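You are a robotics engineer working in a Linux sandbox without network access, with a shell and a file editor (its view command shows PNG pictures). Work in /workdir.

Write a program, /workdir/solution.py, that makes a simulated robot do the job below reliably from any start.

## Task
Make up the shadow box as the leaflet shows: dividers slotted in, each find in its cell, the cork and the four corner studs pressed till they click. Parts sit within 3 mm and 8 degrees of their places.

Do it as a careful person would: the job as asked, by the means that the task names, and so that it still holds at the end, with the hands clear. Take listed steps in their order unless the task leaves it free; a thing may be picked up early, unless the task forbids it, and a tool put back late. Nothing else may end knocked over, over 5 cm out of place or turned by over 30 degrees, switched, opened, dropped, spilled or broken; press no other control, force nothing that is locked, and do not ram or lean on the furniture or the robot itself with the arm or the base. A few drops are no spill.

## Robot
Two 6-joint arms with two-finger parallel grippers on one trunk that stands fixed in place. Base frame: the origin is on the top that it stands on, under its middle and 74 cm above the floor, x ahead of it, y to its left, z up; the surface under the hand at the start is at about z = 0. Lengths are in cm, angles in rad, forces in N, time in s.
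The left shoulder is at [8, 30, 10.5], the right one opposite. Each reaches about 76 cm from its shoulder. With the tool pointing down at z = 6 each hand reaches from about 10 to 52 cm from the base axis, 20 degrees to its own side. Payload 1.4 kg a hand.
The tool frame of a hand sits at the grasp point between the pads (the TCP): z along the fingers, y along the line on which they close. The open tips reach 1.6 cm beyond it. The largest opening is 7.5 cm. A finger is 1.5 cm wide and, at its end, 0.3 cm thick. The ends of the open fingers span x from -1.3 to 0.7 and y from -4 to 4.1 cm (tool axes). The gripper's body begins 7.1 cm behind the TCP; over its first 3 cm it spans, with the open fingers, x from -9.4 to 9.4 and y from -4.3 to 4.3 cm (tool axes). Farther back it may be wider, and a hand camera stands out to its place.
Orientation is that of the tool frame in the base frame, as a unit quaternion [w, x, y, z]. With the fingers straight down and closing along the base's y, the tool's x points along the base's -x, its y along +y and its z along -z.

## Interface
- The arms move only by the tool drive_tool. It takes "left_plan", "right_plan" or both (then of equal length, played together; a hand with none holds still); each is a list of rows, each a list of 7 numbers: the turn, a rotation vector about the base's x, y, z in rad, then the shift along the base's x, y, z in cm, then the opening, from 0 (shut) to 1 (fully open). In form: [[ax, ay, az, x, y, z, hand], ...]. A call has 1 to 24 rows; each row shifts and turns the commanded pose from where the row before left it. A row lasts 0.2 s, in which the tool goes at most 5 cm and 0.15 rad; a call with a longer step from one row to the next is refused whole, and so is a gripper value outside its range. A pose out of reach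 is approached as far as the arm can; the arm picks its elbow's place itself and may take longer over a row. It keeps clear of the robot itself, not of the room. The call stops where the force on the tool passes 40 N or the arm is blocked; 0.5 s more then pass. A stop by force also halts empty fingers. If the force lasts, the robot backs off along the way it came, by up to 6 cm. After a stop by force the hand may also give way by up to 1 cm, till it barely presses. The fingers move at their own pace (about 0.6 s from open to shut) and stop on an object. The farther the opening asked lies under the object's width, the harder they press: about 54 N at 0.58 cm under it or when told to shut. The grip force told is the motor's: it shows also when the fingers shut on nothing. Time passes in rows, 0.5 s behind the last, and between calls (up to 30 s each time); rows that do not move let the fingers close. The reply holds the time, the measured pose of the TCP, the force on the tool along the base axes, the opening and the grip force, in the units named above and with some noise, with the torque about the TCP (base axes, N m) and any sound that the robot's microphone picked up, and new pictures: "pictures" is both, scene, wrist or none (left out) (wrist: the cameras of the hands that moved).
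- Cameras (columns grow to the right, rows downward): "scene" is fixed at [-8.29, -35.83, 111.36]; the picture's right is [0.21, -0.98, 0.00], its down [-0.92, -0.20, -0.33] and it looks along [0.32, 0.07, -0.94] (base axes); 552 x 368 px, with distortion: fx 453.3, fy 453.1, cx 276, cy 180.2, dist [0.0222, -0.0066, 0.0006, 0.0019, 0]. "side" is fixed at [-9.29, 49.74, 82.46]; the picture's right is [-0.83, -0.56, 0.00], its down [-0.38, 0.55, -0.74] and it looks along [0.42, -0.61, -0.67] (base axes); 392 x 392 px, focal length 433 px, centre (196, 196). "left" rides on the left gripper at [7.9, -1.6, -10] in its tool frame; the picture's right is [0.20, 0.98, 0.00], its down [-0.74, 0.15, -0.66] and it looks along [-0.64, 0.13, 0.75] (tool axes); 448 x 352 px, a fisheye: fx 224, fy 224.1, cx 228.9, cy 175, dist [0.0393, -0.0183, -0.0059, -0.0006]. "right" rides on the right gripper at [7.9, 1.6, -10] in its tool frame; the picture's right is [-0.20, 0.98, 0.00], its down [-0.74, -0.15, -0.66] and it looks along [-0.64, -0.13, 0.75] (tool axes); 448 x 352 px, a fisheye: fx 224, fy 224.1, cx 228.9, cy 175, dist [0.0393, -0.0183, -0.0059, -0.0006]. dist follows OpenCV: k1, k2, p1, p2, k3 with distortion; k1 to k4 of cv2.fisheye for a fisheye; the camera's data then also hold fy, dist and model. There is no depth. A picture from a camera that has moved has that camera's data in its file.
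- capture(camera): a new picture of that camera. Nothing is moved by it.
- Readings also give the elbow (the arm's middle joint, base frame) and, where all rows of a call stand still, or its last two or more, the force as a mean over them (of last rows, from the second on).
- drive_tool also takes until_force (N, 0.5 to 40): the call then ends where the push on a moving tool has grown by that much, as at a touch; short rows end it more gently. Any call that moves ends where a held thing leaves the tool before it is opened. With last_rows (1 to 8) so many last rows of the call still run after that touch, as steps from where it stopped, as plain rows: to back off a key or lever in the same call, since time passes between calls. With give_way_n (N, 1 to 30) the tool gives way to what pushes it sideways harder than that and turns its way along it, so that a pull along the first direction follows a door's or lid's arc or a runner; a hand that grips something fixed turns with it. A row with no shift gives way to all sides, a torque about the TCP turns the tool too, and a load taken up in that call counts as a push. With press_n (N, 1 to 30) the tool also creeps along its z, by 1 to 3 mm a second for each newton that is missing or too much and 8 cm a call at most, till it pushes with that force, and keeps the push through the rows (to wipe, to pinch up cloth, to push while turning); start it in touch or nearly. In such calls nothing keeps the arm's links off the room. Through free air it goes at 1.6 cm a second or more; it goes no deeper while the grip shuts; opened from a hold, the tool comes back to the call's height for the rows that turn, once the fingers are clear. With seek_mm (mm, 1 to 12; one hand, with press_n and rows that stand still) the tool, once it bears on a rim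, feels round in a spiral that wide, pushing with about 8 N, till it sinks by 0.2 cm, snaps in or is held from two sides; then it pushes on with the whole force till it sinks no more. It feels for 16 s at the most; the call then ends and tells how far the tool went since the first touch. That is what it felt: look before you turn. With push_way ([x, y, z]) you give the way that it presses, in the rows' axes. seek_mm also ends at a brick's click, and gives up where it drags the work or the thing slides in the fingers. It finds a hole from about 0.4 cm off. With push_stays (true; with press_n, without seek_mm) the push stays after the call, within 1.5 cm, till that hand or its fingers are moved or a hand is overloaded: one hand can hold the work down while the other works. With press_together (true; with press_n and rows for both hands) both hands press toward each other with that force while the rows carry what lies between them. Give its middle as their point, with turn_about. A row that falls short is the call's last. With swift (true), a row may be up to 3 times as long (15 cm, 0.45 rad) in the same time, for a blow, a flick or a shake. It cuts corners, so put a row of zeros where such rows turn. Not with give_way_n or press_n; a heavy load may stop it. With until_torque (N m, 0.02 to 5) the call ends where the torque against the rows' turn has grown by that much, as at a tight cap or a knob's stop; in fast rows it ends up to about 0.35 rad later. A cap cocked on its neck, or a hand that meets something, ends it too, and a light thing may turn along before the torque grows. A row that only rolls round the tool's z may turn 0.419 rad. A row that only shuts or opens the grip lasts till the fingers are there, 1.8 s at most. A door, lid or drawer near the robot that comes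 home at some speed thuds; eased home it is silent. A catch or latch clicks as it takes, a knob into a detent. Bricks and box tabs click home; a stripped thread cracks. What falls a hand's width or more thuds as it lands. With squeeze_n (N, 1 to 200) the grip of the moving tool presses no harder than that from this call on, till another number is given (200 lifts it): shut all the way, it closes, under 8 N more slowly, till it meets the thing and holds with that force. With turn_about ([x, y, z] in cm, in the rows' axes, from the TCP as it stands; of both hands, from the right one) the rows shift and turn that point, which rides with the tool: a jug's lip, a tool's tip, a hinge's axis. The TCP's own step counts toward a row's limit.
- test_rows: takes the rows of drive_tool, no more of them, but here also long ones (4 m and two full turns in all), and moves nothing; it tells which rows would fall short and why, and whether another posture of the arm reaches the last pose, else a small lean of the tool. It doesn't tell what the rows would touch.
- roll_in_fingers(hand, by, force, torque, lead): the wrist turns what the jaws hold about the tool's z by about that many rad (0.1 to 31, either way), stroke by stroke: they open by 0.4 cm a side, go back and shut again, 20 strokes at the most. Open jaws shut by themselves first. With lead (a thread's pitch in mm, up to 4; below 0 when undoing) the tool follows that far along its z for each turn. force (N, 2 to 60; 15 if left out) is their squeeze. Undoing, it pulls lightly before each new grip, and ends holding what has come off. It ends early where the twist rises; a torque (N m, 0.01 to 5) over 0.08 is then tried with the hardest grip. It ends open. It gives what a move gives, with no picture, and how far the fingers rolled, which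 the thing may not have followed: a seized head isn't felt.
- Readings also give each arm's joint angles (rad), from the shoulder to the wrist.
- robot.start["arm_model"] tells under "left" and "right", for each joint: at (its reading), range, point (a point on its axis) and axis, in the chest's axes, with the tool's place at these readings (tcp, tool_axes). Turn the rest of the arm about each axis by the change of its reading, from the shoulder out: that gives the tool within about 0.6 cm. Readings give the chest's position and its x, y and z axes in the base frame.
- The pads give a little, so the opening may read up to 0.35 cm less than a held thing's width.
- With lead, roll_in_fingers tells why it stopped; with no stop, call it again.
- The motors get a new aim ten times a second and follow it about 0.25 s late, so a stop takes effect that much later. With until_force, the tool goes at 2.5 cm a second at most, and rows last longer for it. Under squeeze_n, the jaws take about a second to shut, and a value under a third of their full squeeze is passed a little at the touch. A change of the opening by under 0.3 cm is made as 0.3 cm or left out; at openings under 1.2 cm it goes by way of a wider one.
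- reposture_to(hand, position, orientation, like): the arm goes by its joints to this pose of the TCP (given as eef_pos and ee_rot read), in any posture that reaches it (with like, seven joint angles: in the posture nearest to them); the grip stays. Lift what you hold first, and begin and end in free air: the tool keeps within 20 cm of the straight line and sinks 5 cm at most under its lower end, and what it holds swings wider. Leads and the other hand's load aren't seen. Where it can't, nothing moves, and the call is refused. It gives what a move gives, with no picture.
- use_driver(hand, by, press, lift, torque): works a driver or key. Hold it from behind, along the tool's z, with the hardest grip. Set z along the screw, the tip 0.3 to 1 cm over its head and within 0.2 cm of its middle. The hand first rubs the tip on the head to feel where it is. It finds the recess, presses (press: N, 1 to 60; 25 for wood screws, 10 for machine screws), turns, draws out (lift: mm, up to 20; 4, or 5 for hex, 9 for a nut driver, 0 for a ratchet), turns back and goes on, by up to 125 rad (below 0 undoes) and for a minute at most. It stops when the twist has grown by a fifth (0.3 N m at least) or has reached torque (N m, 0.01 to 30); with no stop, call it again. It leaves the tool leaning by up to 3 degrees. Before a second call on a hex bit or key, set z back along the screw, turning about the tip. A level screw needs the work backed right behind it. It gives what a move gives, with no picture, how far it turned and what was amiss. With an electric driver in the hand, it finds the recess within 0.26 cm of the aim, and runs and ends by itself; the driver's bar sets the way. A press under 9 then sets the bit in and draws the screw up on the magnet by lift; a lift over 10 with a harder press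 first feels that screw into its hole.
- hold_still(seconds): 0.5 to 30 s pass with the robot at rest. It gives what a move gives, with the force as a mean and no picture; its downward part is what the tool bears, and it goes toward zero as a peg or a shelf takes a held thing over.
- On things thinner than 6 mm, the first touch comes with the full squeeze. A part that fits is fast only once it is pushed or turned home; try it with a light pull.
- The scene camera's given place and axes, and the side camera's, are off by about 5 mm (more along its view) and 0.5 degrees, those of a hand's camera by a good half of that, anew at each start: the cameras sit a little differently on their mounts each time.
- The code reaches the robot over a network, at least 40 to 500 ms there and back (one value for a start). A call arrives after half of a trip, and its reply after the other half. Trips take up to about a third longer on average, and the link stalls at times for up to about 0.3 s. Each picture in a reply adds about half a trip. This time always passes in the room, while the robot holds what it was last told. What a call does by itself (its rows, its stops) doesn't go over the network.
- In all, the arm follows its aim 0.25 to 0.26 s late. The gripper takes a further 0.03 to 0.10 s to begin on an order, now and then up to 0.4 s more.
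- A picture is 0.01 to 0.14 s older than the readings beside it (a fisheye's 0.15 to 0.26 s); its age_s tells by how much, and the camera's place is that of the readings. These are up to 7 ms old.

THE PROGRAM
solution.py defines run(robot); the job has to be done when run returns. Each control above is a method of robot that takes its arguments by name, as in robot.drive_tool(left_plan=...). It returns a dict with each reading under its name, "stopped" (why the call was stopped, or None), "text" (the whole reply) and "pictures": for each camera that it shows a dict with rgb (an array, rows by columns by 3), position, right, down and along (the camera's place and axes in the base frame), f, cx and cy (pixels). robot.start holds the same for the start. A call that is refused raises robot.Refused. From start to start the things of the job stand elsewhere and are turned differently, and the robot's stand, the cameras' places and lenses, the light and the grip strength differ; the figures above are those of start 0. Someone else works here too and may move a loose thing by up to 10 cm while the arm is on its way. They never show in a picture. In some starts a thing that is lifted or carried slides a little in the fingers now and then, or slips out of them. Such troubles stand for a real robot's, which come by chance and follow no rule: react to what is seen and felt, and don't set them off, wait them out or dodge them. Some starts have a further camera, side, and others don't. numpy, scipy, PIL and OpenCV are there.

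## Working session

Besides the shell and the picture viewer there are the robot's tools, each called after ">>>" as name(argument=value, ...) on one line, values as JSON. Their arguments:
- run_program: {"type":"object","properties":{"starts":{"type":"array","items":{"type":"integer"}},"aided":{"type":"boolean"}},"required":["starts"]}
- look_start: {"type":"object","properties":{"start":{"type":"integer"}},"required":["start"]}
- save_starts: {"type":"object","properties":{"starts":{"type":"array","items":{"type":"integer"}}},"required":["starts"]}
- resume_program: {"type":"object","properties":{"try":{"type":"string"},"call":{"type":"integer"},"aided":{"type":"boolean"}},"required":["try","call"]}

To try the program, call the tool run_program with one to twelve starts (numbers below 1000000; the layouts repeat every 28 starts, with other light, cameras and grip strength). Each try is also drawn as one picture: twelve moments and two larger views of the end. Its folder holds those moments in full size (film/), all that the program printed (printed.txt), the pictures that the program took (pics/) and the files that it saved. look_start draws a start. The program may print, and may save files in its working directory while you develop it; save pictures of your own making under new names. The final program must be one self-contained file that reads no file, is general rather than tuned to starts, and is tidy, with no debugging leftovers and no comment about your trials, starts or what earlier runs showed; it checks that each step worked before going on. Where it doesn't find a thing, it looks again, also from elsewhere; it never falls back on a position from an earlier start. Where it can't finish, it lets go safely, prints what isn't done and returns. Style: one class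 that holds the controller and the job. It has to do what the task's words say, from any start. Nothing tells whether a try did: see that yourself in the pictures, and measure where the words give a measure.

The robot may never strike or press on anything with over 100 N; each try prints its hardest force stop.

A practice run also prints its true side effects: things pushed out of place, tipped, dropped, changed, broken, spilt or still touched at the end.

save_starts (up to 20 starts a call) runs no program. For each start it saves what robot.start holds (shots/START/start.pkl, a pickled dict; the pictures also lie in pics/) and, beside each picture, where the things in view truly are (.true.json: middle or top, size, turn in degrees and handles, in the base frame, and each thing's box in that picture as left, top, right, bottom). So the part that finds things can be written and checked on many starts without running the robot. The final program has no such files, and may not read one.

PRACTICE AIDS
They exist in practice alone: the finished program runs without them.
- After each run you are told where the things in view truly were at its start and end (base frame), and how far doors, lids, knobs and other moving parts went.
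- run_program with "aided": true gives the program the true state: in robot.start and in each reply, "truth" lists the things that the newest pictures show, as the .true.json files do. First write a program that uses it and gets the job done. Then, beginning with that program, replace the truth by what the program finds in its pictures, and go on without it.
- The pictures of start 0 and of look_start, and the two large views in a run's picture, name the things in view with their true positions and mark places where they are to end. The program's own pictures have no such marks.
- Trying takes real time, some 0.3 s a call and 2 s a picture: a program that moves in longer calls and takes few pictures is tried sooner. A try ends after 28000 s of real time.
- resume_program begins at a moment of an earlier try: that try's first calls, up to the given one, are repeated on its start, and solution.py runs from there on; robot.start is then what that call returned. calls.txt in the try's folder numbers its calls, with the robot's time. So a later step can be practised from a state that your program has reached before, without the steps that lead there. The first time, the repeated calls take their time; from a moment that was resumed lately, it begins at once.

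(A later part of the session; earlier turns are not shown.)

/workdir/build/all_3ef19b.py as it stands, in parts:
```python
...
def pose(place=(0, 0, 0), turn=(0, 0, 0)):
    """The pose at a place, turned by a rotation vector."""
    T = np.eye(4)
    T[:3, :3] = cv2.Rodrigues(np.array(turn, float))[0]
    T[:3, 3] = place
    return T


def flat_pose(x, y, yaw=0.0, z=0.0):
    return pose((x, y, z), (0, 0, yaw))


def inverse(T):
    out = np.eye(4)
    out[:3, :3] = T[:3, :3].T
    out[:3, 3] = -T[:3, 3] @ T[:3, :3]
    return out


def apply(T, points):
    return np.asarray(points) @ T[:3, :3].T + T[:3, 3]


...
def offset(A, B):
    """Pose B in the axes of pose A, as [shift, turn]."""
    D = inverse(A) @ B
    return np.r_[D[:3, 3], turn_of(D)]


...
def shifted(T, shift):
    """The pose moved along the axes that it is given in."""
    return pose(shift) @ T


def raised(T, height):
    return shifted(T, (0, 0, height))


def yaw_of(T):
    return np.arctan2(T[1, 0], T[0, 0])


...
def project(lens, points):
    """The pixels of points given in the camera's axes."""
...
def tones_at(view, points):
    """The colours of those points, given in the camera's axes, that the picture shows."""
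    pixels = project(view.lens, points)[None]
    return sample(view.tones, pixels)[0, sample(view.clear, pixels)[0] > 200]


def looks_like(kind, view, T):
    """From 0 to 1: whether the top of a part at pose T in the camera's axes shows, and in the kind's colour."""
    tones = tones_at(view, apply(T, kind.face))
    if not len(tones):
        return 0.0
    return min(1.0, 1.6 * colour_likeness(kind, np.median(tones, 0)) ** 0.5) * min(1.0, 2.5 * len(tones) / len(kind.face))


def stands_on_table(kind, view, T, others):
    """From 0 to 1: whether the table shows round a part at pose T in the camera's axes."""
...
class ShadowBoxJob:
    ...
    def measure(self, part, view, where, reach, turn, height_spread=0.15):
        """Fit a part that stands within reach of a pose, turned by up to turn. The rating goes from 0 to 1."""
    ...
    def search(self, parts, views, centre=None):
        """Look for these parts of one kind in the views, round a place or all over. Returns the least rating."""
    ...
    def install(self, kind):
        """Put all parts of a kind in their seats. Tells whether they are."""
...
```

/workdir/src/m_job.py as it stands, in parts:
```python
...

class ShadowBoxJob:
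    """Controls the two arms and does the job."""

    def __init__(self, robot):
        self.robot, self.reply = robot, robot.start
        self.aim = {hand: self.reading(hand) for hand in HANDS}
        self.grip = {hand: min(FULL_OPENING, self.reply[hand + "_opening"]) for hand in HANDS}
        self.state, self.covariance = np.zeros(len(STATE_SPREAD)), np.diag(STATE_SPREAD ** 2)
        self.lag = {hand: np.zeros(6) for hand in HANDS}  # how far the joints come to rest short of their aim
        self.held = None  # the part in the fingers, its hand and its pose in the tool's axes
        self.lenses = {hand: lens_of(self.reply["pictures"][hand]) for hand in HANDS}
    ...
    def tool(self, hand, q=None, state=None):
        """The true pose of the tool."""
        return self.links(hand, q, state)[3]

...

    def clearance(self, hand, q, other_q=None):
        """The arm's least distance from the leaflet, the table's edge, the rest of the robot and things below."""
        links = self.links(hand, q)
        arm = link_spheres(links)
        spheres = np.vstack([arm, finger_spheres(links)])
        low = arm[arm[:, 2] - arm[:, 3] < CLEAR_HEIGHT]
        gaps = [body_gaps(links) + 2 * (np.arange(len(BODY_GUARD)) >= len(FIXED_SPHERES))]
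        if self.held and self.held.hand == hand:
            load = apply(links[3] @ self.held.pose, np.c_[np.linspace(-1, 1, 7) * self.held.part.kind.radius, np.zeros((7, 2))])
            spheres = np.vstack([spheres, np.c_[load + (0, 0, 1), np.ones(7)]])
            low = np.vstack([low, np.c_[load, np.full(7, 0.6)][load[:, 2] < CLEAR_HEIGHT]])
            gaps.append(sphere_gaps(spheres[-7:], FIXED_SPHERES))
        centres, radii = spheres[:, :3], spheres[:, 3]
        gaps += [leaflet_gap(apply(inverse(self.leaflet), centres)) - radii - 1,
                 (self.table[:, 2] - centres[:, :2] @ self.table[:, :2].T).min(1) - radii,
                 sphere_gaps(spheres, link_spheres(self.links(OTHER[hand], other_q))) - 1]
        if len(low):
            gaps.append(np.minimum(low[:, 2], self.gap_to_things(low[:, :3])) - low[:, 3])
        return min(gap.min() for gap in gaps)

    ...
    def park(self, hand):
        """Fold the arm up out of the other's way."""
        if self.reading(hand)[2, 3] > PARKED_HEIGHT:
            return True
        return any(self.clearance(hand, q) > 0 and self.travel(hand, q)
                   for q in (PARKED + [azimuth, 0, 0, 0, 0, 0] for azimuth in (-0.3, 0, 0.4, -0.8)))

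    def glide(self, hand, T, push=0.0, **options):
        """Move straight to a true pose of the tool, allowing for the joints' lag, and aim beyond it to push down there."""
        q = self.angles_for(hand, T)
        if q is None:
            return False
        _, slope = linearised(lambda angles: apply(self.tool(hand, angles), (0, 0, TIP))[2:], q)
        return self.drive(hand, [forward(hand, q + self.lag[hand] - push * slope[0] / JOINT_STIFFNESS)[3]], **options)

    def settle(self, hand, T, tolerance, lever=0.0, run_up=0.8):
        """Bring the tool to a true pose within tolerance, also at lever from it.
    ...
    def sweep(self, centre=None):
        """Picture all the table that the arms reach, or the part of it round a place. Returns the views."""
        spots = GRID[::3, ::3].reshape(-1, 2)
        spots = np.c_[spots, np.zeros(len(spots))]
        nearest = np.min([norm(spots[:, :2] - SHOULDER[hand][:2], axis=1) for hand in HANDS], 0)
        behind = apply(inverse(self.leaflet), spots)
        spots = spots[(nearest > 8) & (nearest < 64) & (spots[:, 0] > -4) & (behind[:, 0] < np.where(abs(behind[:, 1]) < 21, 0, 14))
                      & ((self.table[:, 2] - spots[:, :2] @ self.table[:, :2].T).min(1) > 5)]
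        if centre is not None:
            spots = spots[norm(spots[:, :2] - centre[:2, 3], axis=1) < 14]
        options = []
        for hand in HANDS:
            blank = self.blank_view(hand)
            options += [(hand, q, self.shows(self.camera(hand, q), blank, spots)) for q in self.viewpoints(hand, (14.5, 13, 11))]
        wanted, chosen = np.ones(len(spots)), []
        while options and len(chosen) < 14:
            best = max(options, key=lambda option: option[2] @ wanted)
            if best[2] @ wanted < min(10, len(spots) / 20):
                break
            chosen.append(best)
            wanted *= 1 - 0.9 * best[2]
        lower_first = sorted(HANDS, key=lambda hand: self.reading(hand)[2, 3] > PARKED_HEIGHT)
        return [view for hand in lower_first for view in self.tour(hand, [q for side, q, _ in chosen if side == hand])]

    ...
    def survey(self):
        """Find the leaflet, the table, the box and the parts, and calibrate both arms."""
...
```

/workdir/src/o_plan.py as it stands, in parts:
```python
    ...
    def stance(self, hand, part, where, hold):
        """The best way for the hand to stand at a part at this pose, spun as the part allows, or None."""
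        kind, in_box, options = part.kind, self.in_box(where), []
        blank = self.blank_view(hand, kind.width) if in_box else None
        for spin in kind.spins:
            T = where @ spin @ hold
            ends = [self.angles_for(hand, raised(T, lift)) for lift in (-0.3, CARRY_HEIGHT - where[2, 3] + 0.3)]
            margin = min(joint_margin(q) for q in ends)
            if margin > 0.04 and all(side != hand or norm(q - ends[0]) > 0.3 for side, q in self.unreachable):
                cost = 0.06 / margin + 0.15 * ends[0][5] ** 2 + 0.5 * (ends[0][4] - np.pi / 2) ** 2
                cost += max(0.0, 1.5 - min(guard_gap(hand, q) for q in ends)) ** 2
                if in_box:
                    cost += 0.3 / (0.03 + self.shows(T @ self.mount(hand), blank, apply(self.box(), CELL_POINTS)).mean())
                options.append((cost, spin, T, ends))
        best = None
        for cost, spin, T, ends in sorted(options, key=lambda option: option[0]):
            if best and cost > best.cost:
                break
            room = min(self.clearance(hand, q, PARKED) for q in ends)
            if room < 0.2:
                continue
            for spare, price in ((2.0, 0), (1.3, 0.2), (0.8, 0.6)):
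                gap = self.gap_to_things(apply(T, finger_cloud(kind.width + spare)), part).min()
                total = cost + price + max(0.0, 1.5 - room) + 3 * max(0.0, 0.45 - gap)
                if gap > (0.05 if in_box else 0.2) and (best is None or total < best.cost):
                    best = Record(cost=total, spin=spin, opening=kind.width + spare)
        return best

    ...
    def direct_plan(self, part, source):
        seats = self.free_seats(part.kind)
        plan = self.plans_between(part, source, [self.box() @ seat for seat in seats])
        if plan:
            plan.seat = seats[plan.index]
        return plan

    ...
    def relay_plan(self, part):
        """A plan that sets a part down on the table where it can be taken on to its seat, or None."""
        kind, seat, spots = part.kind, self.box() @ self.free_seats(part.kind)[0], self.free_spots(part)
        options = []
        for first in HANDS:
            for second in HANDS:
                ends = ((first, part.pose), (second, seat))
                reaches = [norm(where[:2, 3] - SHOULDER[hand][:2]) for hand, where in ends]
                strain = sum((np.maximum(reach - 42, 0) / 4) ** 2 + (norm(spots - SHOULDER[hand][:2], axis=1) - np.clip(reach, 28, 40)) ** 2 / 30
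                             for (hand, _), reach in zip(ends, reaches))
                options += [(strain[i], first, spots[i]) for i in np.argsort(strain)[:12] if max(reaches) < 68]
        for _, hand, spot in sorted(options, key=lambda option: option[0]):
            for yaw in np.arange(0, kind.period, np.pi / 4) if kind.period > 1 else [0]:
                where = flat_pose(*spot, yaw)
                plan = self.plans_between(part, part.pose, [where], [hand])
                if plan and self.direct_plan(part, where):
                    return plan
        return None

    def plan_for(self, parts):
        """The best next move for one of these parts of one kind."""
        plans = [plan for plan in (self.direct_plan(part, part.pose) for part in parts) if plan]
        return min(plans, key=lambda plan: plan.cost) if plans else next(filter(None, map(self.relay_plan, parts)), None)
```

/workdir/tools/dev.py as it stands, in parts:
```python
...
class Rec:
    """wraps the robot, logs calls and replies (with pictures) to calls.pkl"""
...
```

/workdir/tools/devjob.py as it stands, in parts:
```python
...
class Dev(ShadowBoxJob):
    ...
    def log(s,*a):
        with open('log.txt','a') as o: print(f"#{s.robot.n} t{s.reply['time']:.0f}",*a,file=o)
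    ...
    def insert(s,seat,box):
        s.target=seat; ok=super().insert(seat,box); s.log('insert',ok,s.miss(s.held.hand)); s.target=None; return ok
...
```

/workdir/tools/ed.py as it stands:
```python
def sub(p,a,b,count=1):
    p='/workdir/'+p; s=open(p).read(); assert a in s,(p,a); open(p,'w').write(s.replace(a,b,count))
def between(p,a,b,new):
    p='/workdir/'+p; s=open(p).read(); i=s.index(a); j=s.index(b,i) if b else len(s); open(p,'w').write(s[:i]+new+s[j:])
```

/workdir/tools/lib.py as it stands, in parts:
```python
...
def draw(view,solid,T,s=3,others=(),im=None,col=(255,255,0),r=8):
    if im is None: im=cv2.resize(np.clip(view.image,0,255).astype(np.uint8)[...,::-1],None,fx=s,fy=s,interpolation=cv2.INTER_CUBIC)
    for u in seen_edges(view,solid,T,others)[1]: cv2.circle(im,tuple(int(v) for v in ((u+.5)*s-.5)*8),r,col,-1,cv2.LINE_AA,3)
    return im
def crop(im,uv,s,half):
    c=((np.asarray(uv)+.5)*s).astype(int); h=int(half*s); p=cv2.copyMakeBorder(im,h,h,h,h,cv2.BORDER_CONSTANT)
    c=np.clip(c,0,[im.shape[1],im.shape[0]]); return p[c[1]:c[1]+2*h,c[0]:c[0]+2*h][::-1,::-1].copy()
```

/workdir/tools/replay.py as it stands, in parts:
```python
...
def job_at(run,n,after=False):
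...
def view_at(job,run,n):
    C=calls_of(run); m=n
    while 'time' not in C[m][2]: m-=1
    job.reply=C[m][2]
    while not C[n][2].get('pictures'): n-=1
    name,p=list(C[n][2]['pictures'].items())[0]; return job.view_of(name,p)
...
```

```bash
cd /workdir/tools; python3 - <<'E'
from ed import *
p='src/o_plan.py'
sub(p,'''                if plan and self.direct_plan(part, where):
                    return plan
        return None
''','''                onward = plan and self.direct_plan(part, where)
                if onward:
                    plan.cost += onward.cost + 1
                    plans.append(plan)
            if len(plans) > 8 or any(plan.cost < 7 for plan in plans):
                break
        return cheapest(plans)
''')
sub(p,'        options = []\n        for first in HANDS:','        options, plans = [], []\n        for first in HANDS:')
between(p,'        plans = [plan for plan in (self.direct_plan',None,'''        plan = cheapest(self.direct_plan(part, part.pose) for part in parts)
        return plan if plan and plan.cost < 7 else cheapest([plan, *map(self.relay_plan, parts)])
''')
sub('src/m_job.py','\n\nclass ShadowBoxJob','''

def cheapest(plans):
    return min(filter(None, plans), key=lambda plan: plan.cost, default=None)


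class ShadowBoxJob''')
E
python3 plantest.py 2 4 5 10 11 17 27; cd ..; cat > solution.py <<'E'
import sys; sys.path.insert(0,'/workdir/tools')
from devjob import *
class X(Dev):
    tried=False
    def press(s,hand,T):
        if s.held.part.kind.name=='corner stud' and not s.tried:
            s.tried=True; s.log('EXPERIMENT'); al=flat_pose(0,0,yaw_of(T))
            for a in [(.3,0),(.15,0),(0,0),(-.15,0),(-.3,0),(0,.15),(0,-.15),(0,0)]:
                G=shifted(T,apply(al,(*a,0)))
                s.settle(hand,raised(G,1.05),0.06); s.glide(hand,raised(G,0.1),step=.3,still=1)
        return super().press(hand,T)
def run(robot):
    job=X(Rec(robot)); job.log(SOURCE); job.survey()
    for kind in KINDS:
        if kind.name in('bottle','cork','thimble','domino','mask','corner stud') and not job.install(kind):
            print('failed',kind.name)
            if job.held: break
    job.park('left'); job.park('right')
E
```

```text
2 box 29,10,-92 cpu 4 l0 l0 l0 l0 l10 r10 r30 r0 r30 r10 l10 l0 l0 r30 r20*mask l0
4 box 21,-3,168 cpu 5 l20 l0 l0 l0 r0 r0 r0 r0 r0 r10 r0 r30(small cog 7) r0 r10 r20*mask(mask 6) r0
5 box 27,7,-178 cpu 5 l0 l0 l0 l0 r20 r0 r10 r0 r20 r10 l0 l0 r30(thimble 7) r10 r20*mask l0
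10 box 28,-1,-88 cpu 9 l0 l0 l0 l0 r0 r10 r0 r10 r10 r0 r0 r0 r0 r20*mask(mask 12) r0 r10
11 box 27,-1,-94 cpu 4 l0 l0 l0 l0 r0 r0 r10 r20 r20 r10 r0 r0 r10 r20(domino 11) r0
17 box 31,-2,-97 cpu 4 l10 l10 l0 l0 l10 r0 r10 r0 r10 r10 r10 l20 r20 r0 r0
27 box 26,-26,-56 cpu 3 r20 r0 r0 r10 r10 r10 r45(red spool 6) r0 r10 r45(large cog 6) r0 r30 r38 r10 r0
```

>>> run_program(starts=[1,4,5,10,11,17], aided=true)

```text
start 1: the program ran to its end; ended at 1414 s after 734 calls; force stops 0; side effects: none; picture: runs/017_start1/film.png
truly, at the start (base frame, cm): shadow box middle [27.8, -9.9, 2.1], turned -92.0 degrees; red spool middle [32.1, -44.3, 1.4], turned 150.0 degrees; teal spool middle [20.8, -27.9, 1.4], turned 121.0 degrees; tiny bottle middle [41.1, 4.2, 1.6], turned -145.0 degrees; large cog middle [31.4, -39.3, 0.4], turned -89.0 degrees; small cog middle [28.6, -50.9, 0.4], turned -105.0 degrees; large disc bead middle [11.4, -44.5, 0.4], turned 68.0 degrees; small disc bead middle [22.2, -35.6, 0.4], turned -174.0 degrees; domino middle [39.5, -9.2, 0.5], turned 63.0 degrees; resin mask middle [41.8, -17.1, 0.5], turned 170.0 degrees; thimble middle [15.9, -6.2, 1.1], turned 158.0 degrees; long divider middle [21.5, 18.3, 1.8], turned -90.0 degrees; short divider middle [26.0, 18.3, 1.8], turned -90.0 degrees; short divider middle [30.5, 18.3, 1.8], turned -90.0 degrees; short divider middle [35.0, 18.3, 1.8], turned -90.0 degrees; cork middle [16.5, -29.9, 0.7], turned -82.0 degrees
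truly, at the end (base frame, cm): shadow box middle [27.9, -9.9, 2.1], turned -92.0 degrees; red spool middle [32.1, -44.3, 1.4], turned 150.0 degrees; teal spool middle [20.8, -27.9, 1.4], turned 121.0 degrees; tiny bottle middle [39.6, 2.1, 1.0], turned 137.0 degrees; large cog middle [31.4, -39.3, 0.4], turned -89.0 degrees; small cog middle [28.6, -50.9, 0.4], turned -105.0 degrees; large disc bead middle [11.4, -44.5, 0.4], turned 68.0 degrees; small disc bead middle [22.2, -35.6, 0.4], turned -174.0 degrees; domino middle [37.3, -4.6, 0.5], turned -16.0 degrees; resin mask middle [39.1, -15.4, 0.5], turned 162.0 degrees; thimble middle [15.0, -8.0, 1.1], turned 166.0 degrees; long divider middle [21.5, 18.3, 1.8], turned -90.0 degrees; short divider middle [26.0, 18.3, 1.8], turned -90.0 degrees; short divider middle [30.4, 18.3, 1.8], turned -90.0 degrees; short divider middle [35.0, 18.3, 1.8], turned -90.0 degrees; cork middle [30.9, -13.1, 1.4], turned -142.0 degrees
failed bottle
failed cork
failed thimble
failed domino
failed mask
failed corner stud

start 4: the program ran to its end; ended at 1855 s after 900 calls; force stops 0; side effects: none; picture: runs/017_start4/film.png
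truly, at the start (base frame, cm): shadow box middle [21.3, -3.1, 2.1], turned 168.0 degrees; red spool middle [29.1, -34.9, 1.4], turned 165.0 degrees; teal spool middle [34.4, -38.1, 1.4], turned 19.0 degrees; tiny bottle middle [39.1, -40.8, 1.6], turned 62.0 degrees; large cog middle [33.8, -22.4, 0.4], turned 108.0 degrees; small cog middle [0.0, -36.8, 0.4], turned 82.0 degrees; large disc bead middle [26.1, -28.0, 0.4], turned 65.0 degrees; small disc bead middle [31.1, -44.5, 0.4], turned 128.0 degrees; domino middle [1.5, -14.5, 0.5], turned 55.0 degrees; resin mask middle [11.8, -21.2, 0.5], turned 14.0 degrees; thimble middle [23.8, -43.2, 1.1], turned 135.0 degrees; long divider middle [16.5, 23.3, 1.8], turned -90.0 degrees; short divider middle [21.0, 23.3, 1.8], turned -90.0 degrees; short divider middle [25.5, 23.3, 1.8], turned -90.0 degrees; short divider middle [30.0, 23.3, 1.8], turned -90.0 degrees; cork middle [22.7, -48.5, 0.7], turned 8.0 degrees
truly, at the end (base frame, cm): shadow box middle [21.3, -3.1, 2.1], turned 168.0 degrees; red spool middle [29.1, -34.9, 1.4], turned 165.0 degrees; teal spool middle [34.4, -38.1, 1.4], turned 19.0 degrees; tiny bottle middle [45.7, -40.8, 1.0], turned -47.0 degrees; large cog middle [33.8, -22.4, 0.4], turned 108.0 degrees; small cog middle [0.0, -36.8, 0.4], turned 82.0 degrees; large disc bead middle [26.1, -28.0, 0.4], turned 65.0 degrees; small disc bead middle [31.1, -44.5, 0.4], turned 128.0 degrees; domino middle [1.5, -15.1, 0.5], turned 55.0 degrees; resin mask middle [11.8, -21.2, 0.5], turned 14.0 degrees; thimble middle [25.2, -41.2, 0.9], turned 136.0 degrees; long divider middle [16.5, 23.3, 1.8], turned -90.0 degrees; short divider middle [21.0, 23.3, 1.8], turned -90.0 degrees; short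 divider middle [25.5, 23.3, 1.8], turned -90.0 degrees; short divider middle [30.0, 23.3, 1.8], turned -90.0 degrees; cork middle [17.7, -5.2, 1.4], turned 145.0 degrees
failed bottle
failed cork
failed thimble
failed domino
failed mask
failed corner stud

start 5: the program ran to its end; ended at 1544 s after 755 calls; force stops 0; side effects: none; picture: runs/017_start5/film.png
truly, at the start (base frame, cm): shadow box middle [27.2, 6.8, 2.1], turned -178.0 degrees; red spool middle [28.2, -12.7, 1.4], turned 13.0 degrees; teal spool middle [13.3, -42.0, 1.4], turned 62.0 degrees; tiny bottle middle [53.0, -41.5, 1.6], turned -32.0 degrees; large cog middle [28.4, -33.9, 0.4], turned 122.0 degrees; small cog middle [29.7, -6.8, 0.4], turned -56.0 degrees; large disc bead middle [39.9, -18.0, 0.4], turned 34.0 degrees; small disc bead middle [19.4, -4.9, 0.4], turned -59.0 degrees; domino middle [38.7, -28.3, 0.5], turned -64.0 degrees; resin mask middle [5.9, -9.5, 0.5], turned 22.0 degrees; thimble middle [15.4, -31.4, 1.1], turned 170.0 degrees; long divider middle [21.5, 28.3, 1.8], turned -90.0 degrees; short divider middle [26.0, 28.3, 1.8], turned -90.0 degrees; short divider middle [30.5, 28.3, 1.8], turned -90.0 degrees; short divider middle [35.0, 28.3, 1.8], turned -90.0 degrees; cork middle [34.1, -11.3, 0.7], turned 51.0 degrees
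truly, at the end (base frame, cm): shadow box middle [21.6, 4.6, 2.1], turned -177.0 degrees; red spool middle [28.2, -12.7, 1.4], turned 13.0 degrees; teal spool middle [13.3, -42.0, 1.4], turned 62.0 degrees; tiny bottle middle [54.3, -42.1, 1.0], turned -95.0 degrees; large cog middle [28.4, -33.9, 0.4], turned 122.0 degrees; small cog middle [29.7, -6.8, 0.4], turned -56.0 degrees; large disc bead middle [39.9, -18.0, 0.4], turned 34.0 degrees; small disc bead middle [19.4, -4.9, 0.4], turned -59.0 degrees; domino middle [36.6, -28.5, 0.5], turned -68.0 degrees; resin mask middle [5.4, -10.0, 0.5], turned 20.0 degrees; thimble middle [17.8, -31.2, 1.1], turned 24.0 degrees; long divider middle [21.5, 28.3, 1.8], turned -90.0 degrees; short divider middle [26.0, 28.3, 1.8], turned -90.0 degrees; short divider middle [30.5, 28.3, 1.8], turned -90.0 degrees; short divider middle [35.0, 28.3, 1.8], turned -90.0 degrees; cork middle [18.8, 1.5, 1.3], turned 88.0 degrees
failed bottle
failed cork
failed thimble
failed domino
failed mask
failed corner stud

start 10: the program ran to its end; ended at 1732 s after 991 calls; force stops 0; side effects: none; picture: runs/017_start10/film.png
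truly, at the start (base frame, cm): shadow box middle [27.8, -1.0, 2.1], turned -88.0 degrees; red spool middle [25.5, -18.8, 1.4], turned 42.0 degrees; tiny bottle middle [23.4, -24.5, 1.6], turned 38.0 degrees; large cog middle [12.5, -15.6, 0.4], turned -145.0 degrees; small cog middle [27.7, -35.0, 0.4], turned -80.0 degrees; large disc bead middle [39.3, -31.0, 0.4], turned -16.0 degrees; small disc bead middle [44.3, -24.7, 0.4], turned -90.0 degrees; domino middle [35.4, -42.6, 0.5], turned 144.0 degrees; resin mask middle [16.1, -27.8, 0.5], turned -1.0 degrees; thimble middle [31.5, -23.6, 1.1], turned 122.0 degrees; long divider middle [21.5, 28.3, 1.8], turned -90.0 degrees; short divider middle [26.0, 28.3, 1.8], turned -90.0 degrees; short divider middle [30.5, 28.3, 1.8], turned -90.0 degrees; short divider middle [35.0, 28.3, 1.8], turned -90.0 degrees; cork middle [48.1, -27.6, 0.7], turned 90.0 degrees; corner stud middle [41.8, -8.8, 0.5], turned 117.0 degrees
truly, at the end (base frame, cm): shadow box middle [27.8, -0.9, 2.1], turned -88.0 degrees; red spool middle [25.5, -18.8, 1.4], turned 42.0 degrees; teal spool middle [11.5, -38.2, 1.4], turned 143.0 degrees; tiny bottle middle [22.2, -22.1, 1.0], turned -12.0 degrees; large cog middle [12.5, -15.6, 0.4], turned -145.0 degrees; small cog middle [27.7, -35.0, 0.4], turned -80.0 degrees; large disc bead middle [39.3, -31.0, 0.4], turned -16.0 degrees; small disc bead middle [44.3, -24.7, 0.4], turned -90.0 degrees; domino middle [34.5, -42.3, 0.5], turned 144.0 degrees; resin mask middle [15.9, -28.0, 0.5], turned -1.0 degrees; thimble middle [21.2, -27.0, 1.1], turned 132.0 degrees; long divider middle [21.5, 28.3, 1.8], turned -90.0 degrees; short divider middle [26.0, 28.3, 1.8], turned -90.0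 degrees; short divider middle [30.5, 28.3, 1.8], turned -90.0 degrees; short divider middle [35.0, 28.3, 1.8], turned -90.0 degrees; corner stud middle [41.2, -9.2, 0.5], turned 118.0 degrees
failed bottle
failed cork
failed thimble
failed domino
failed mask
failed corner stud

start 11: the program ran to its end; ended at 2011 s after 962 calls; force stops 0; side effects: none; picture: runs/017_start11/film.png
truly, at the start (base frame, cm): shadow box middle [27.0, -0.9, 2.1], turned -94.0 degrees; red spool middle [29.3, -45.9, 1.4], turned -128.0 degrees; teal spool middle [16.1, -21.4, 1.4], turned 142.0 degrees; tiny bottle middle [40.6, -30.3, 1.6], turned 152.0 degrees; large cog middle [24.5, -29.1, 0.4], turned -19.0 degrees; small cog middle [13.4, -7.4, 0.4], turned -55.0 degrees; large disc bead middle [45.2, 2.1, 0.4], turned -117.0 degrees; small disc bead middle [18.9, -44.5, 0.4], turned 126.0 degrees; domino middle [5.4, -7.1, 0.5], turned 117.0 degrees; resin mask middle [31.9, -37.1, 0.5], turned -49.0 degrees; thimble middle [16.5, -36.9, 1.1], turned -19.0 degrees; long divider middle [21.5, 28.3, 1.8], turned -90.0 degrees; short divider middle [26.0, 28.3, 1.8], turned -90.0 degrees; short divider middle [30.5, 28.3, 1.8], turned -90.0 degrees; short divider middle [35.0, 28.3, 1.8], turned -90.0 degrees; cork middle [16.8, -28.3, 0.7], turned 85.0 degrees
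truly, at the end (base frame, cm): shadow box middle [27.0, -0.9, 2.1], turned -94.0 degrees; red spool middle [29.3, -45.9, 1.4], turned -128.0 degrees; teal spool middle [16.1, -21.4, 1.4], turned 142.0 degrees; tiny bottle middle [35.8, -30.7, 1.0], turned 90.0 degrees; large cog middle [24.5, -29.1, 0.4], turned -19.0 degrees; small cog middle [13.4, -7.4, 0.4], turned -55.0 degrees; large disc bead middle [45.2, 2.1, 0.4], turned -117.0 degrees; small disc bead middle [18.9, -44.5, 0.4], turned 126.0 degrees; domino middle [5.4, -7.1, 0.5], turned 117.0 degrees; resin mask middle [28.0, -36.6, 0.5], turned -47.0 degrees; thimble middle [15.0, -34.6, 0.9], turned 21.0 degrees; long divider middle [21.5, 28.3, 1.8], turned -90.0 degrees; short divider middle [26.0, 28.3, 1.8], turned -90.0 degrees; short divider middle [30.5, 28.3, 1.8], turned -90.0 degrees; short divider middle [35.0, 28.3, 1.8], turned -90.0 degrees; cork middle [30.0, -4.3, 1.4], turned 49.0 degrees
failed bottle
failed cork
failed thimble
failed domino
failed mask
failed corner stud

start 17: the program ran to its end; ended at 1433 s after 790 calls; force stops 0; side effects: none; picture: runs/017_start17/film.png
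truly, at the start (base frame, cm): shadow box middle [30.7, -2.4, 2.1], turned -97.0 degrees; red spool middle [29.5, -38.9, 1.4], turned -84.0 degrees; teal spool middle [18.8, 3.7, 1.4], turned -37.0 degrees; tiny bottle middle [26.0, 14.4, 1.6], turned -35.0 degrees; large cog middle [14.5, -42.3, 0.4], turned -114.0 degrees; small cog middle [44.0, 15.3, 0.4], turned 66.0 degrees; large disc bead middle [42.3, -43.5, 0.4], turned -175.0 degrees; small disc bead middle [43.5, -11.6, 0.4], turned 125.0 degrees; domino middle [25.1, -23.4, 0.5], turned -29.0 degrees; resin mask middle [36.7, -24.1, 0.5], turned -146.0 degrees; thimble middle [13.7, -23.9, 1.1], turned -17.0 degrees; long divider middle [21.5, 28.3, 1.8], turned -90.0 degrees; short divider middle [26.0, 28.3, 1.8], turned -90.0 degrees; short divider middle [30.5, 28.3, 1.8], turned -90.0 degrees; short divider middle [35.0, 28.3, 1.8], turned -90.0 degrees; cork middle [21.7, -30.5, 0.7], turned -63.0 degrees
truly, at the end (base frame, cm): shadow box middle [30.8, -2.3, 2.1], turned -97.0 degrees; red spool middle [29.5, -38.9, 1.4], turned -84.0 degrees; teal spool middle [18.8, 3.7, 1.4], turned -37.0 degrees; tiny bottle middle [23.3, 16.0, 1.6], turned -63.0 degrees; large cog middle [14.5, -42.3, 0.4], turned -114.0 degrees; small cog middle [44.0, 15.3, 0.4], turned 66.0 degrees; large disc bead middle [42.3, -43.5, 0.4], turned -175.0 degrees; small disc bead middle [43.5, -11.6, 0.4], turned 125.0 degrees; domino middle [21.8, -24.2, 0.5], turned -30.0 degrees; resin mask middle [34.6, -24.5, 0.5], turned 169.0 degrees; thimble middle [12.7, -24.0, 1.1], turned -19.0 degrees; long divider middle [21.5, 28.3, 1.8], turned -91.0 degrees; short divider middle [26.0, 28.3, 1.8], turned -90.0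 degrees; short divider middle [30.5, 28.3, 1.8], turned -90.0 degrees; short divider middle [35.0, 28.3, 1.8], turned -90.0 degrees; cork middle [30.5, -9.2, 1.3], turned -99.0 degrees
failed bottle
failed cork
failed thimble
failed domino
failed mask
failed corner stud
```

```bash
cd /workdir; head -40 runs/017_start17/log.txt | cut -c1-160
```

```text
#0 t0 /workdir/build/all_1c11a1.py
#51 t104 calibrate True 9 [30.57 -3.80 4.54 0.00]
#51 t104 STOCK missing []
#51 t104 PLAN bottle left lean 10 cost 1.2 from [27 13] to [33 -7] 
#55 t142  measure bottle 0.54 [0.06 -0.25 -0.03 0.00]
#55 t142  measure corner stud 1.00 [0.16 0.06 -0.03 -0.00]
#55 t142  measure corner stud 0.97 [0.17 -0.01 0.02 0.00]
#56 t145  settle True n 1 err [-0.08 -0.04 0.11] 
#57 t146  glide feel_table  err [0.04 0.01 0.86] F [-1 1 6] 
#57 t146  table 0.31
#57 t146  measure bottle 0.65 [-0.19 0.45 -0.00 -0.00]
#59 t150  settle True n 2 err [0.05 -0.04 0.07] 
#60 t152  close True 1.89 26.6 [0.02 -0.04 0.10]
#61 t154  glide rise  err [-0.10 0.13 -0.57] F [-0 1 -2] 
#61 t154 pick True
#61 t154   deliver -> False
#61 t154 SET_DOWN
#61 t154   set_down -> False
#61 t154 LOSE
#62 t156 LOOK_AGAIN
#66 t163   look_again -> None
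#66 t163   lose -> None
#66 t163 PLAN bottle left lean 10 cost 1.2 from [25 15] to [33 -7] 
#68 t169  measure bottle 0.47 [-1.92 1.06 -0.05 -0.00]
#68 t169  measure corner stud 1.00 [0.08 0.10 -0.00 0.00]
#68 t169 LOOK_AGAIN
#72 t176   look_again -> None
#72 t176 pick False
#72 t176 PLAN bottle left lean 10 cost 1.2 from [24 15] to [33 -7] 
#74 t183  measure bottle 0.48 [-1.29 0.72 0.02 0.00]
#74 t183  measure corner stud 1.00 [-0.02 -0.01 -0.01 -0.00]
#74 t183 LOOK_AGAIN
#74 t183   look_again -> None
#74 t183 pick False
#74 t183 PLAN bottle left lean 10 cost 1.2 from [24 15] to [33 -7] 
#76 t185  measure bottle 0.47 [-1.30 0.64 0.01 0.00]
#76 t185  measure corner stud 1.00 [-0.01 -0.04 -0.02 0.00]
#76 t185 LOOK_AGAIN
#76 t185   look_again -> None
#76 t185 pick False
```

```bash
cd /workdir/tools; python3 - <<'E'
from ed import *
sub('src/m_job.py','def clearance(self, hand, q, other_q=None):','def clearance(self, hand, q, other_q=None, loaded=True):')
sub('src/m_job.py','        if self.held and self.held.hand == hand:\n            load','        if loaded and self.held and self.held.hand == hand:\n            load')
sub('src/o_plan.py','self.clearance(hand, q, PARKED)','self.clearance(hand, q, PARKED, loaded=False)')
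E
cd ..; for r in 1 4 5 10 11 17; do grep -h -E "calibrate|STOCK" runs/017_start$r/log.txt | head -3 | cut -c1-120;  done; python3 - <<'E'
import re,glob,collections,numpy as np
R=collections.defaultdict(list)
for f in glob.glob('/workdir/runs/017_*/log.txt')+glob.glob('/workdir/runs/015_*/log.txt'):
    first=set()
    for l in open(f):
        if 'LOSE' in l and kind: first.add(kind)
        p=re.search(r'PLAN (.*) (left|right) lean',l)
        if p: kind=p.group(1)
        m=re.search(r'measure (.*) (\d\.\d\d) \[',l)
        if m and m.group(1) not in first: R[m.group(1)].append(float(m.group(2)))
for k,v in R.items(): print(k,len(v),np.sort(v)[:8],np.median(v))
E
grep -E "PLAN|close|drive|pick" runs/017_start1[01]/log.txt | grep -A3 -E "PLAN (mask|domino)" | cut -c16-150 | head -50
```

```text
#50 t98 calibrate True 9 [27.34 -10.42 4.65 -0.00]
#50 t98 STOCK missing []
#286 t569 STOCK missing ['cork']
#49 t107 calibrate True 9 [21.36 -3.23 2.92 0.01]
#49 t107 STOCK missing []
#265 t530 STOCK missing ['cork']
#52 t114 calibrate True 9 [22.00 4.24 3.16 -0.00]
#52 t114 STOCK missing []
#288 t599 STOCK missing []
#47 t106 calibrate True 9 [28.15 -1.08 4.75 -0.01]
#47 t106 STOCK missing []
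#514 t1029 STOCK missing []
#49 t105 calibrate True 9 [26.66 -1.27 4.62 0.01]
#49 t105 STOCK missing []
#334 t696 STOCK missing ['cork']
#51 t104 calibrate True 9 [30.57 -3.80 4.54 0.00]
#51 t104 STOCK missing []
#273 t511 STOCK missing []
bottle 22 [0.   0.   0.46 0.49 0.51 0.52 0.54 0.56] 0.595
red spool 16 [0.69 0.72 0.77 0.82 0.82 0.85 0.88 0.88] 0.885
mask 24 [0.69 0.69 0.69 0.76 0.78 0.88 0.88 0.89] 0.93
cork 19 [0.75 0.75 0.78 0.8  0.83 0.84 0.85 0.87] 0.87
small bead 16 [0.   0.02 0.02 0.02 0.25 0.74 0.79 0.85] 0.875
large bead 9 [0.11 0.25 0.5  0.52 0.64 0.65 0.89 0.93] 0.64
thimble 22 [0.04 0.06 0.07 0.16 0.24 0.28 0.59 0.61] 0.65
domino 14 [0.31 0.39 0.4  0.55 0.75 0.9  0.93 0.94] 0.935
corner stud 32 [0.   0.08 0.38 0.44 0.78 0.79 0.79 0.79] 0.96
teal spool 12 [0.62 0.72 0.74 0.77 0.78 0.84 0.84 0.85] 0.84
small cog 6 [0.83 0.93 0.94 0.96 0.98 0.98] 0.95
long divider 12 [0.67 0.7  0.72 0.72 0.75 0.76 0.77 0.8 ] 0.765
short divider 20 [0.67 0.69 0.71 0.72 0.76 0.77 0.8  0.82] 0.835
large cog 7 [0.02 0.03 0.04 0.04 0.07 0.87 0.97] 0.04
0/log.txt:#367 t797 PLAN domino right lean 0 cost 1.3 from [35 -43] to [25 2] 
0/log.txt:#376 t817  close True 2.13 22.2 [0.00 0.00 0.28]
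0/log.txt:#377 t818 pick True
0/log.txt:#379 t822 PLAN domino right lean 0 cost 1.3 from [35 -43] to [25 2] 
0/log.txt:#387 t837  close True 2.13 22.1 [-0.00 -0.06 0.23]
0/log.txt:#388 t839 pick True
0/log.txt:#390 t842 PLAN domino right lean 0 cost 1.3 from [34 -43] to [25 2] 
0/log.txt:#397 t855 pick False
0/log.txt:#397 t855 PLAN domino right lean 0 cost 1.3 from [34 -43] to [25 2] 
0/log.txt:#404 t865 pick False
0/log.txt:#404 t865 PLAN domino right lean 0 cost 1.3 from [35 -43] to [25 2] 
0/log.txt:#411 t878  close True 2.13 22.8 [-0.00 -0.01 0.25]
0/log.txt:#412 t880 pick True
0/log.txt:#414 t883 PLAN domino right lean 0 cost 1.3 from [34 -43] to [25 2] 
0/log.txt:#421 t895 pick False
0/log.txt:#421 t895 PLAN domino right lean 0 cost 1.3 from [34 -43] to [25 2] 
0/log.txt:#428 t906 pick False
0/log.txt:#428 t906 PLAN mask right lean 30 cost 11.2 from [16 -28] to [15 -4] relay
0/log.txt:#431 t915 drive False None ["right hand out of reach, approached as far as the arm can: row 1 (row 1: the arm would meet the 
0/log.txt:#433 t917 pick False
0/log.txt:#433 t917 PLAN mask right lean 30 cost 10.4 from [16 -28] to [15 -4] relay
0/log.txt:#439 t932  close True 3.0 22.3 [0.00 0.02 0.05]
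0/log.txt:#440 t933 pick True
0/log.txt:#442 t937 PLAN mask right lean 30 cost 12.2 from [16 -28] to [15 -4] relay
0/log.txt:#444 t942 drive False stopped in row 2 (right hand): the arm was blocked (arm near the robot's body); the commanded pose is n
0/log.txt:#444 t942 PLAN mask right lean 10 cost 19.3 from [16 -28] to [15 -6] relay
0/log.txt:#450 t942 PLAN mask right lean 0 cost 23.9 from [16 -28] to [31 2] 
0/log.txt:#456 t942 PLAN mask right lean 20 cost 26.2 from [16 -28] to [15 -6] relay
0/log.txt:#461 t942 PLAN mask right lean 10 cost 27.7 from [16 -28] to [31 2] 
0/log.txt:#467 t942 PLAN mask right lean 20 cost 28.3 from [16 -28] to [31 2] 
0/log.txt:#473 t942 PLAN mask right lean 10 cost 29.1 from [16 -28] to [15 -4] relay
0/log.txt:#478 t942 PLAN mask right lean 10 cost 30.1 from [16 -28] to [15 -4] relay
0/log.txt:#483 t942 PLAN mask right lean 0 cost 31.3 from [16 -28] to [15 -4] relay
0/log.txt:#488 t942 PLAN None
0/log.txt:#514 t1029 PLAN mask right lean 30 cost 13.6 from [16 -29] to [15 -4] relay
0/log.txt:#522 t1046 PLAN mask right lean 10 cost 21.9 from [16 -29] to [15 -6] relay
0/log.txt:#528 t1046 PLAN mask right lean 20 cost 25.1 from [16 -29] to [15 -6] relay
0/log.txt:#534 t1046 PLAN mask right lean 0 cost 26.0 from [16 -29] to [31 2] 
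0/log.txt:#540 t1046 PLAN mask right lean 20 cost 28.4 from [16 -29] to [31 2] 
0/log.txt:#546 t1046 PLAN mask right lean 10 cost 28.9 from [16 -29] to [31 2] 
0/log.txt:#552 t1046 PLAN mask right lean 10 cost 29.9 from [16 -29] to [15 -4] relay
0/log.txt:#558 t1046 PLAN mask right lean 10 cost 31.1 from [16 -29] to [15 -4] relay
0/log.txt:#564 t1046 PLAN mask right lean 20 cost 31.8 from [16 -29] to [15 -4] relay
0/log.txt:#570 t1046 PLAN mask right lean 0 cost 32.2 from [16 -29] to [15 -4] relay
0/log.txt:#576 t1046 PLAN None
0/log.txt:#596 t1135 PLAN mask right lean 30 cost 12.5 from [16 -28] to [15 -4] relay
0/log.txt:#602 t1135 PLAN mask right lean 10 cost 20.0 from [16 -28] to [15 -6] relay
0/log.txt:#608 t1135 PLAN mask right lean 20 cost 23.8 from [16 -28] to [15 -6] relay
0/log.txt:#614 t1135 PLAN mask right lean 0 cost 23.9 from [16 -28] to [31 2] 
0/log.txt:#620 t1135 PLAN mask right lean 20 cost 26.5 from [16 -28] to [31 2] 
```

```bash
cd /workdir/tools; cat > meas.py <<'E'
# meas.py KIND RUN:n ... : re-measure a part in recorded views
from replay import *
ims=[]; kind=[k for k in KINDS if k.name==sys.argv[1]][0]
for a in sys.argv[2:]:
    run,n=a.split(':'); n=int(n); job=job_at(run,n); v=view_at(job,run,n); job.held=None
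    part=min([p for p in job.parts if p.kind is kind and p.pose is not None],key=lambda p:norm(p.pose[:2,3]-job.tool(v.hand)[:2,3]))
    r=job.measure(part,v,part.pose,2.0,np.pi)
    if not r.rating: print(a,'none'); r.pose=inverse(v.camera)@part.pose; r.share=0
    print(a,'rating %.2f share %.2f looks %.2f table %.2f'%(r.rating,r.share,looks_like(kind,v,r.pose),stands_on_table(kind,v,r.pose,[])),offset(part.pose,r.place)[:3].round(2),np.median(tones_at(v,apply(r.pose,kind.face)),0).round(2))
    ims.append(crop(draw(v,kind.solid,r.pose,4,r=8),project(v.lens,apply(r.pose,(0,0,kind.height/2))),4,45))
while len(ims)%4: ims.append(ims[0]*0)
cv2.imwrite('/workdir/v/a.png',np.vstack([np.hstack(ims[i:i+4]) for i in range(0,len(ims),4)]))
E
grep -m2 -n "measure bottle" ../runs/017_*/log.txt | cut -c9-80; python3 meas.py bottle 017_start17:55 017_start17:57 017_start17:68 017_start17:74 $(for r in 1 4 5 10; do grep -m2 "measure bottle" ../runs/017_start$r/log.txt | sed -E "s/#([0-9]+).*/017_start$r:\1/"; done)
```

```text
017_start1/log.txt:5:#52 t133  measure bottle 0.49 [0.02 0.01 0.01 -0.00
017_start1/log.txt:11:#54 t135  measure bottle 0.51 [-0.04 0.07 0.01 0.0
017_start10/log.txt:5:#49 t142  measure bottle 0.74 [-0.14 -0.21 0.01 -0
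017_start10/log.txt:11:#52 t147  measure bottle 0.65 [0.06 0.12 0.00 -0.
017_start11/log.txt:5:#51 t138  measure bottle 0.70 [-0.08 -0.17 -0.06 0
017_start11/log.txt:10:#54 t143  measure bottle 0.61 [0.08 -0.04 0.00 -0
017_start17/log.txt:5:#55 t142  measure bottle 0.54 [0.06 -0.25 -0.03 0.
017_start17/log.txt:11:#57 t146  measure bottle 0.65 [-0.19 0.45 -0.00 -
017_start4/log.txt:5:#52 t144  measure bottle 0.69 [0.14 0.35 -0.00 0.00
017_start4/log.txt:11:#55 t150  measure bottle 0.56 [0.07 -0.10 -0.00 0.
017_start5/log.txt:5:#54 t150  measure bottle 0.76 [0.62 -0.12 -0.05 -0.
017_start5/log.txt:9:#56 t154  measure bottle 0.56 [-0.51 0.15 -0.00 0.0
017_start17:55 rating 0.54 share 0.63 looks 0.86 table 1.00 [ 0.06 -0.25 -0.03] [-1.28 -0.14 -1.67]
017_start17:57 rating 0.58 share 0.61 looks 0.95 table 1.00 [ 0.04 -0.    0.08] [-0.78 -0.19 -2.27]
017_start17:68 rating 0.47 share 0.47 looks 1.00 table 1.00 [-1.92  1.06 -0.05] [-0.71 -0.12 -1.07]
017_start17:74 rating 0.48 share 0.48 looks 1.00 table 1.00 [-1.29  0.72  0.02] [-0.68 -0.15 -0.98]
017_start1:52 rating 0.49 share 0.63 looks 0.78 table 1.00 [0.02 0.01 0.01] [-1.31 -0.06 -1.44]
017_start1:54 rating 0.51 share 0.63 looks 0.81 table 1.00 [-0.04  0.07  0.01] [-1.34 -0.08 -1.48]
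017_start4:52 rating 0.69 share 0.69 looks 1.00 table 1.00 [ 0.14  0.35 -0.  ] [-1.14 -0.09 -0.81]
017_start4:55 rating 0.66 share 0.66 looks 1.00 table 1.00 [ 0.21  0.46 -0.02] [-1.19 -0.08 -1.01]
017_start5:54 rating 0.76 share 0.76 looks 1.00 table 1.00 [ 0.62 -0.12 -0.05] [-1.09 -0.12 -0.88]
017_start5:56 rating 0.71 share 0.73 looks 0.98 table 1.00 [ 0.32 -0.06 -0.28] [-1.27 -0.11 -1.29]
017_start10:49 rating 0.74 share 0.74 looks 1.00 table 1.00 [-0.14 -0.21  0.01] [-1.03 -0.12 -1.2 ]
017_start10:52 rating 0.64 share 0.64 looks 1.00 table 1.00 [-0.27 -0.12 -0.08] [-1.09 -0.12 -1.62]
```

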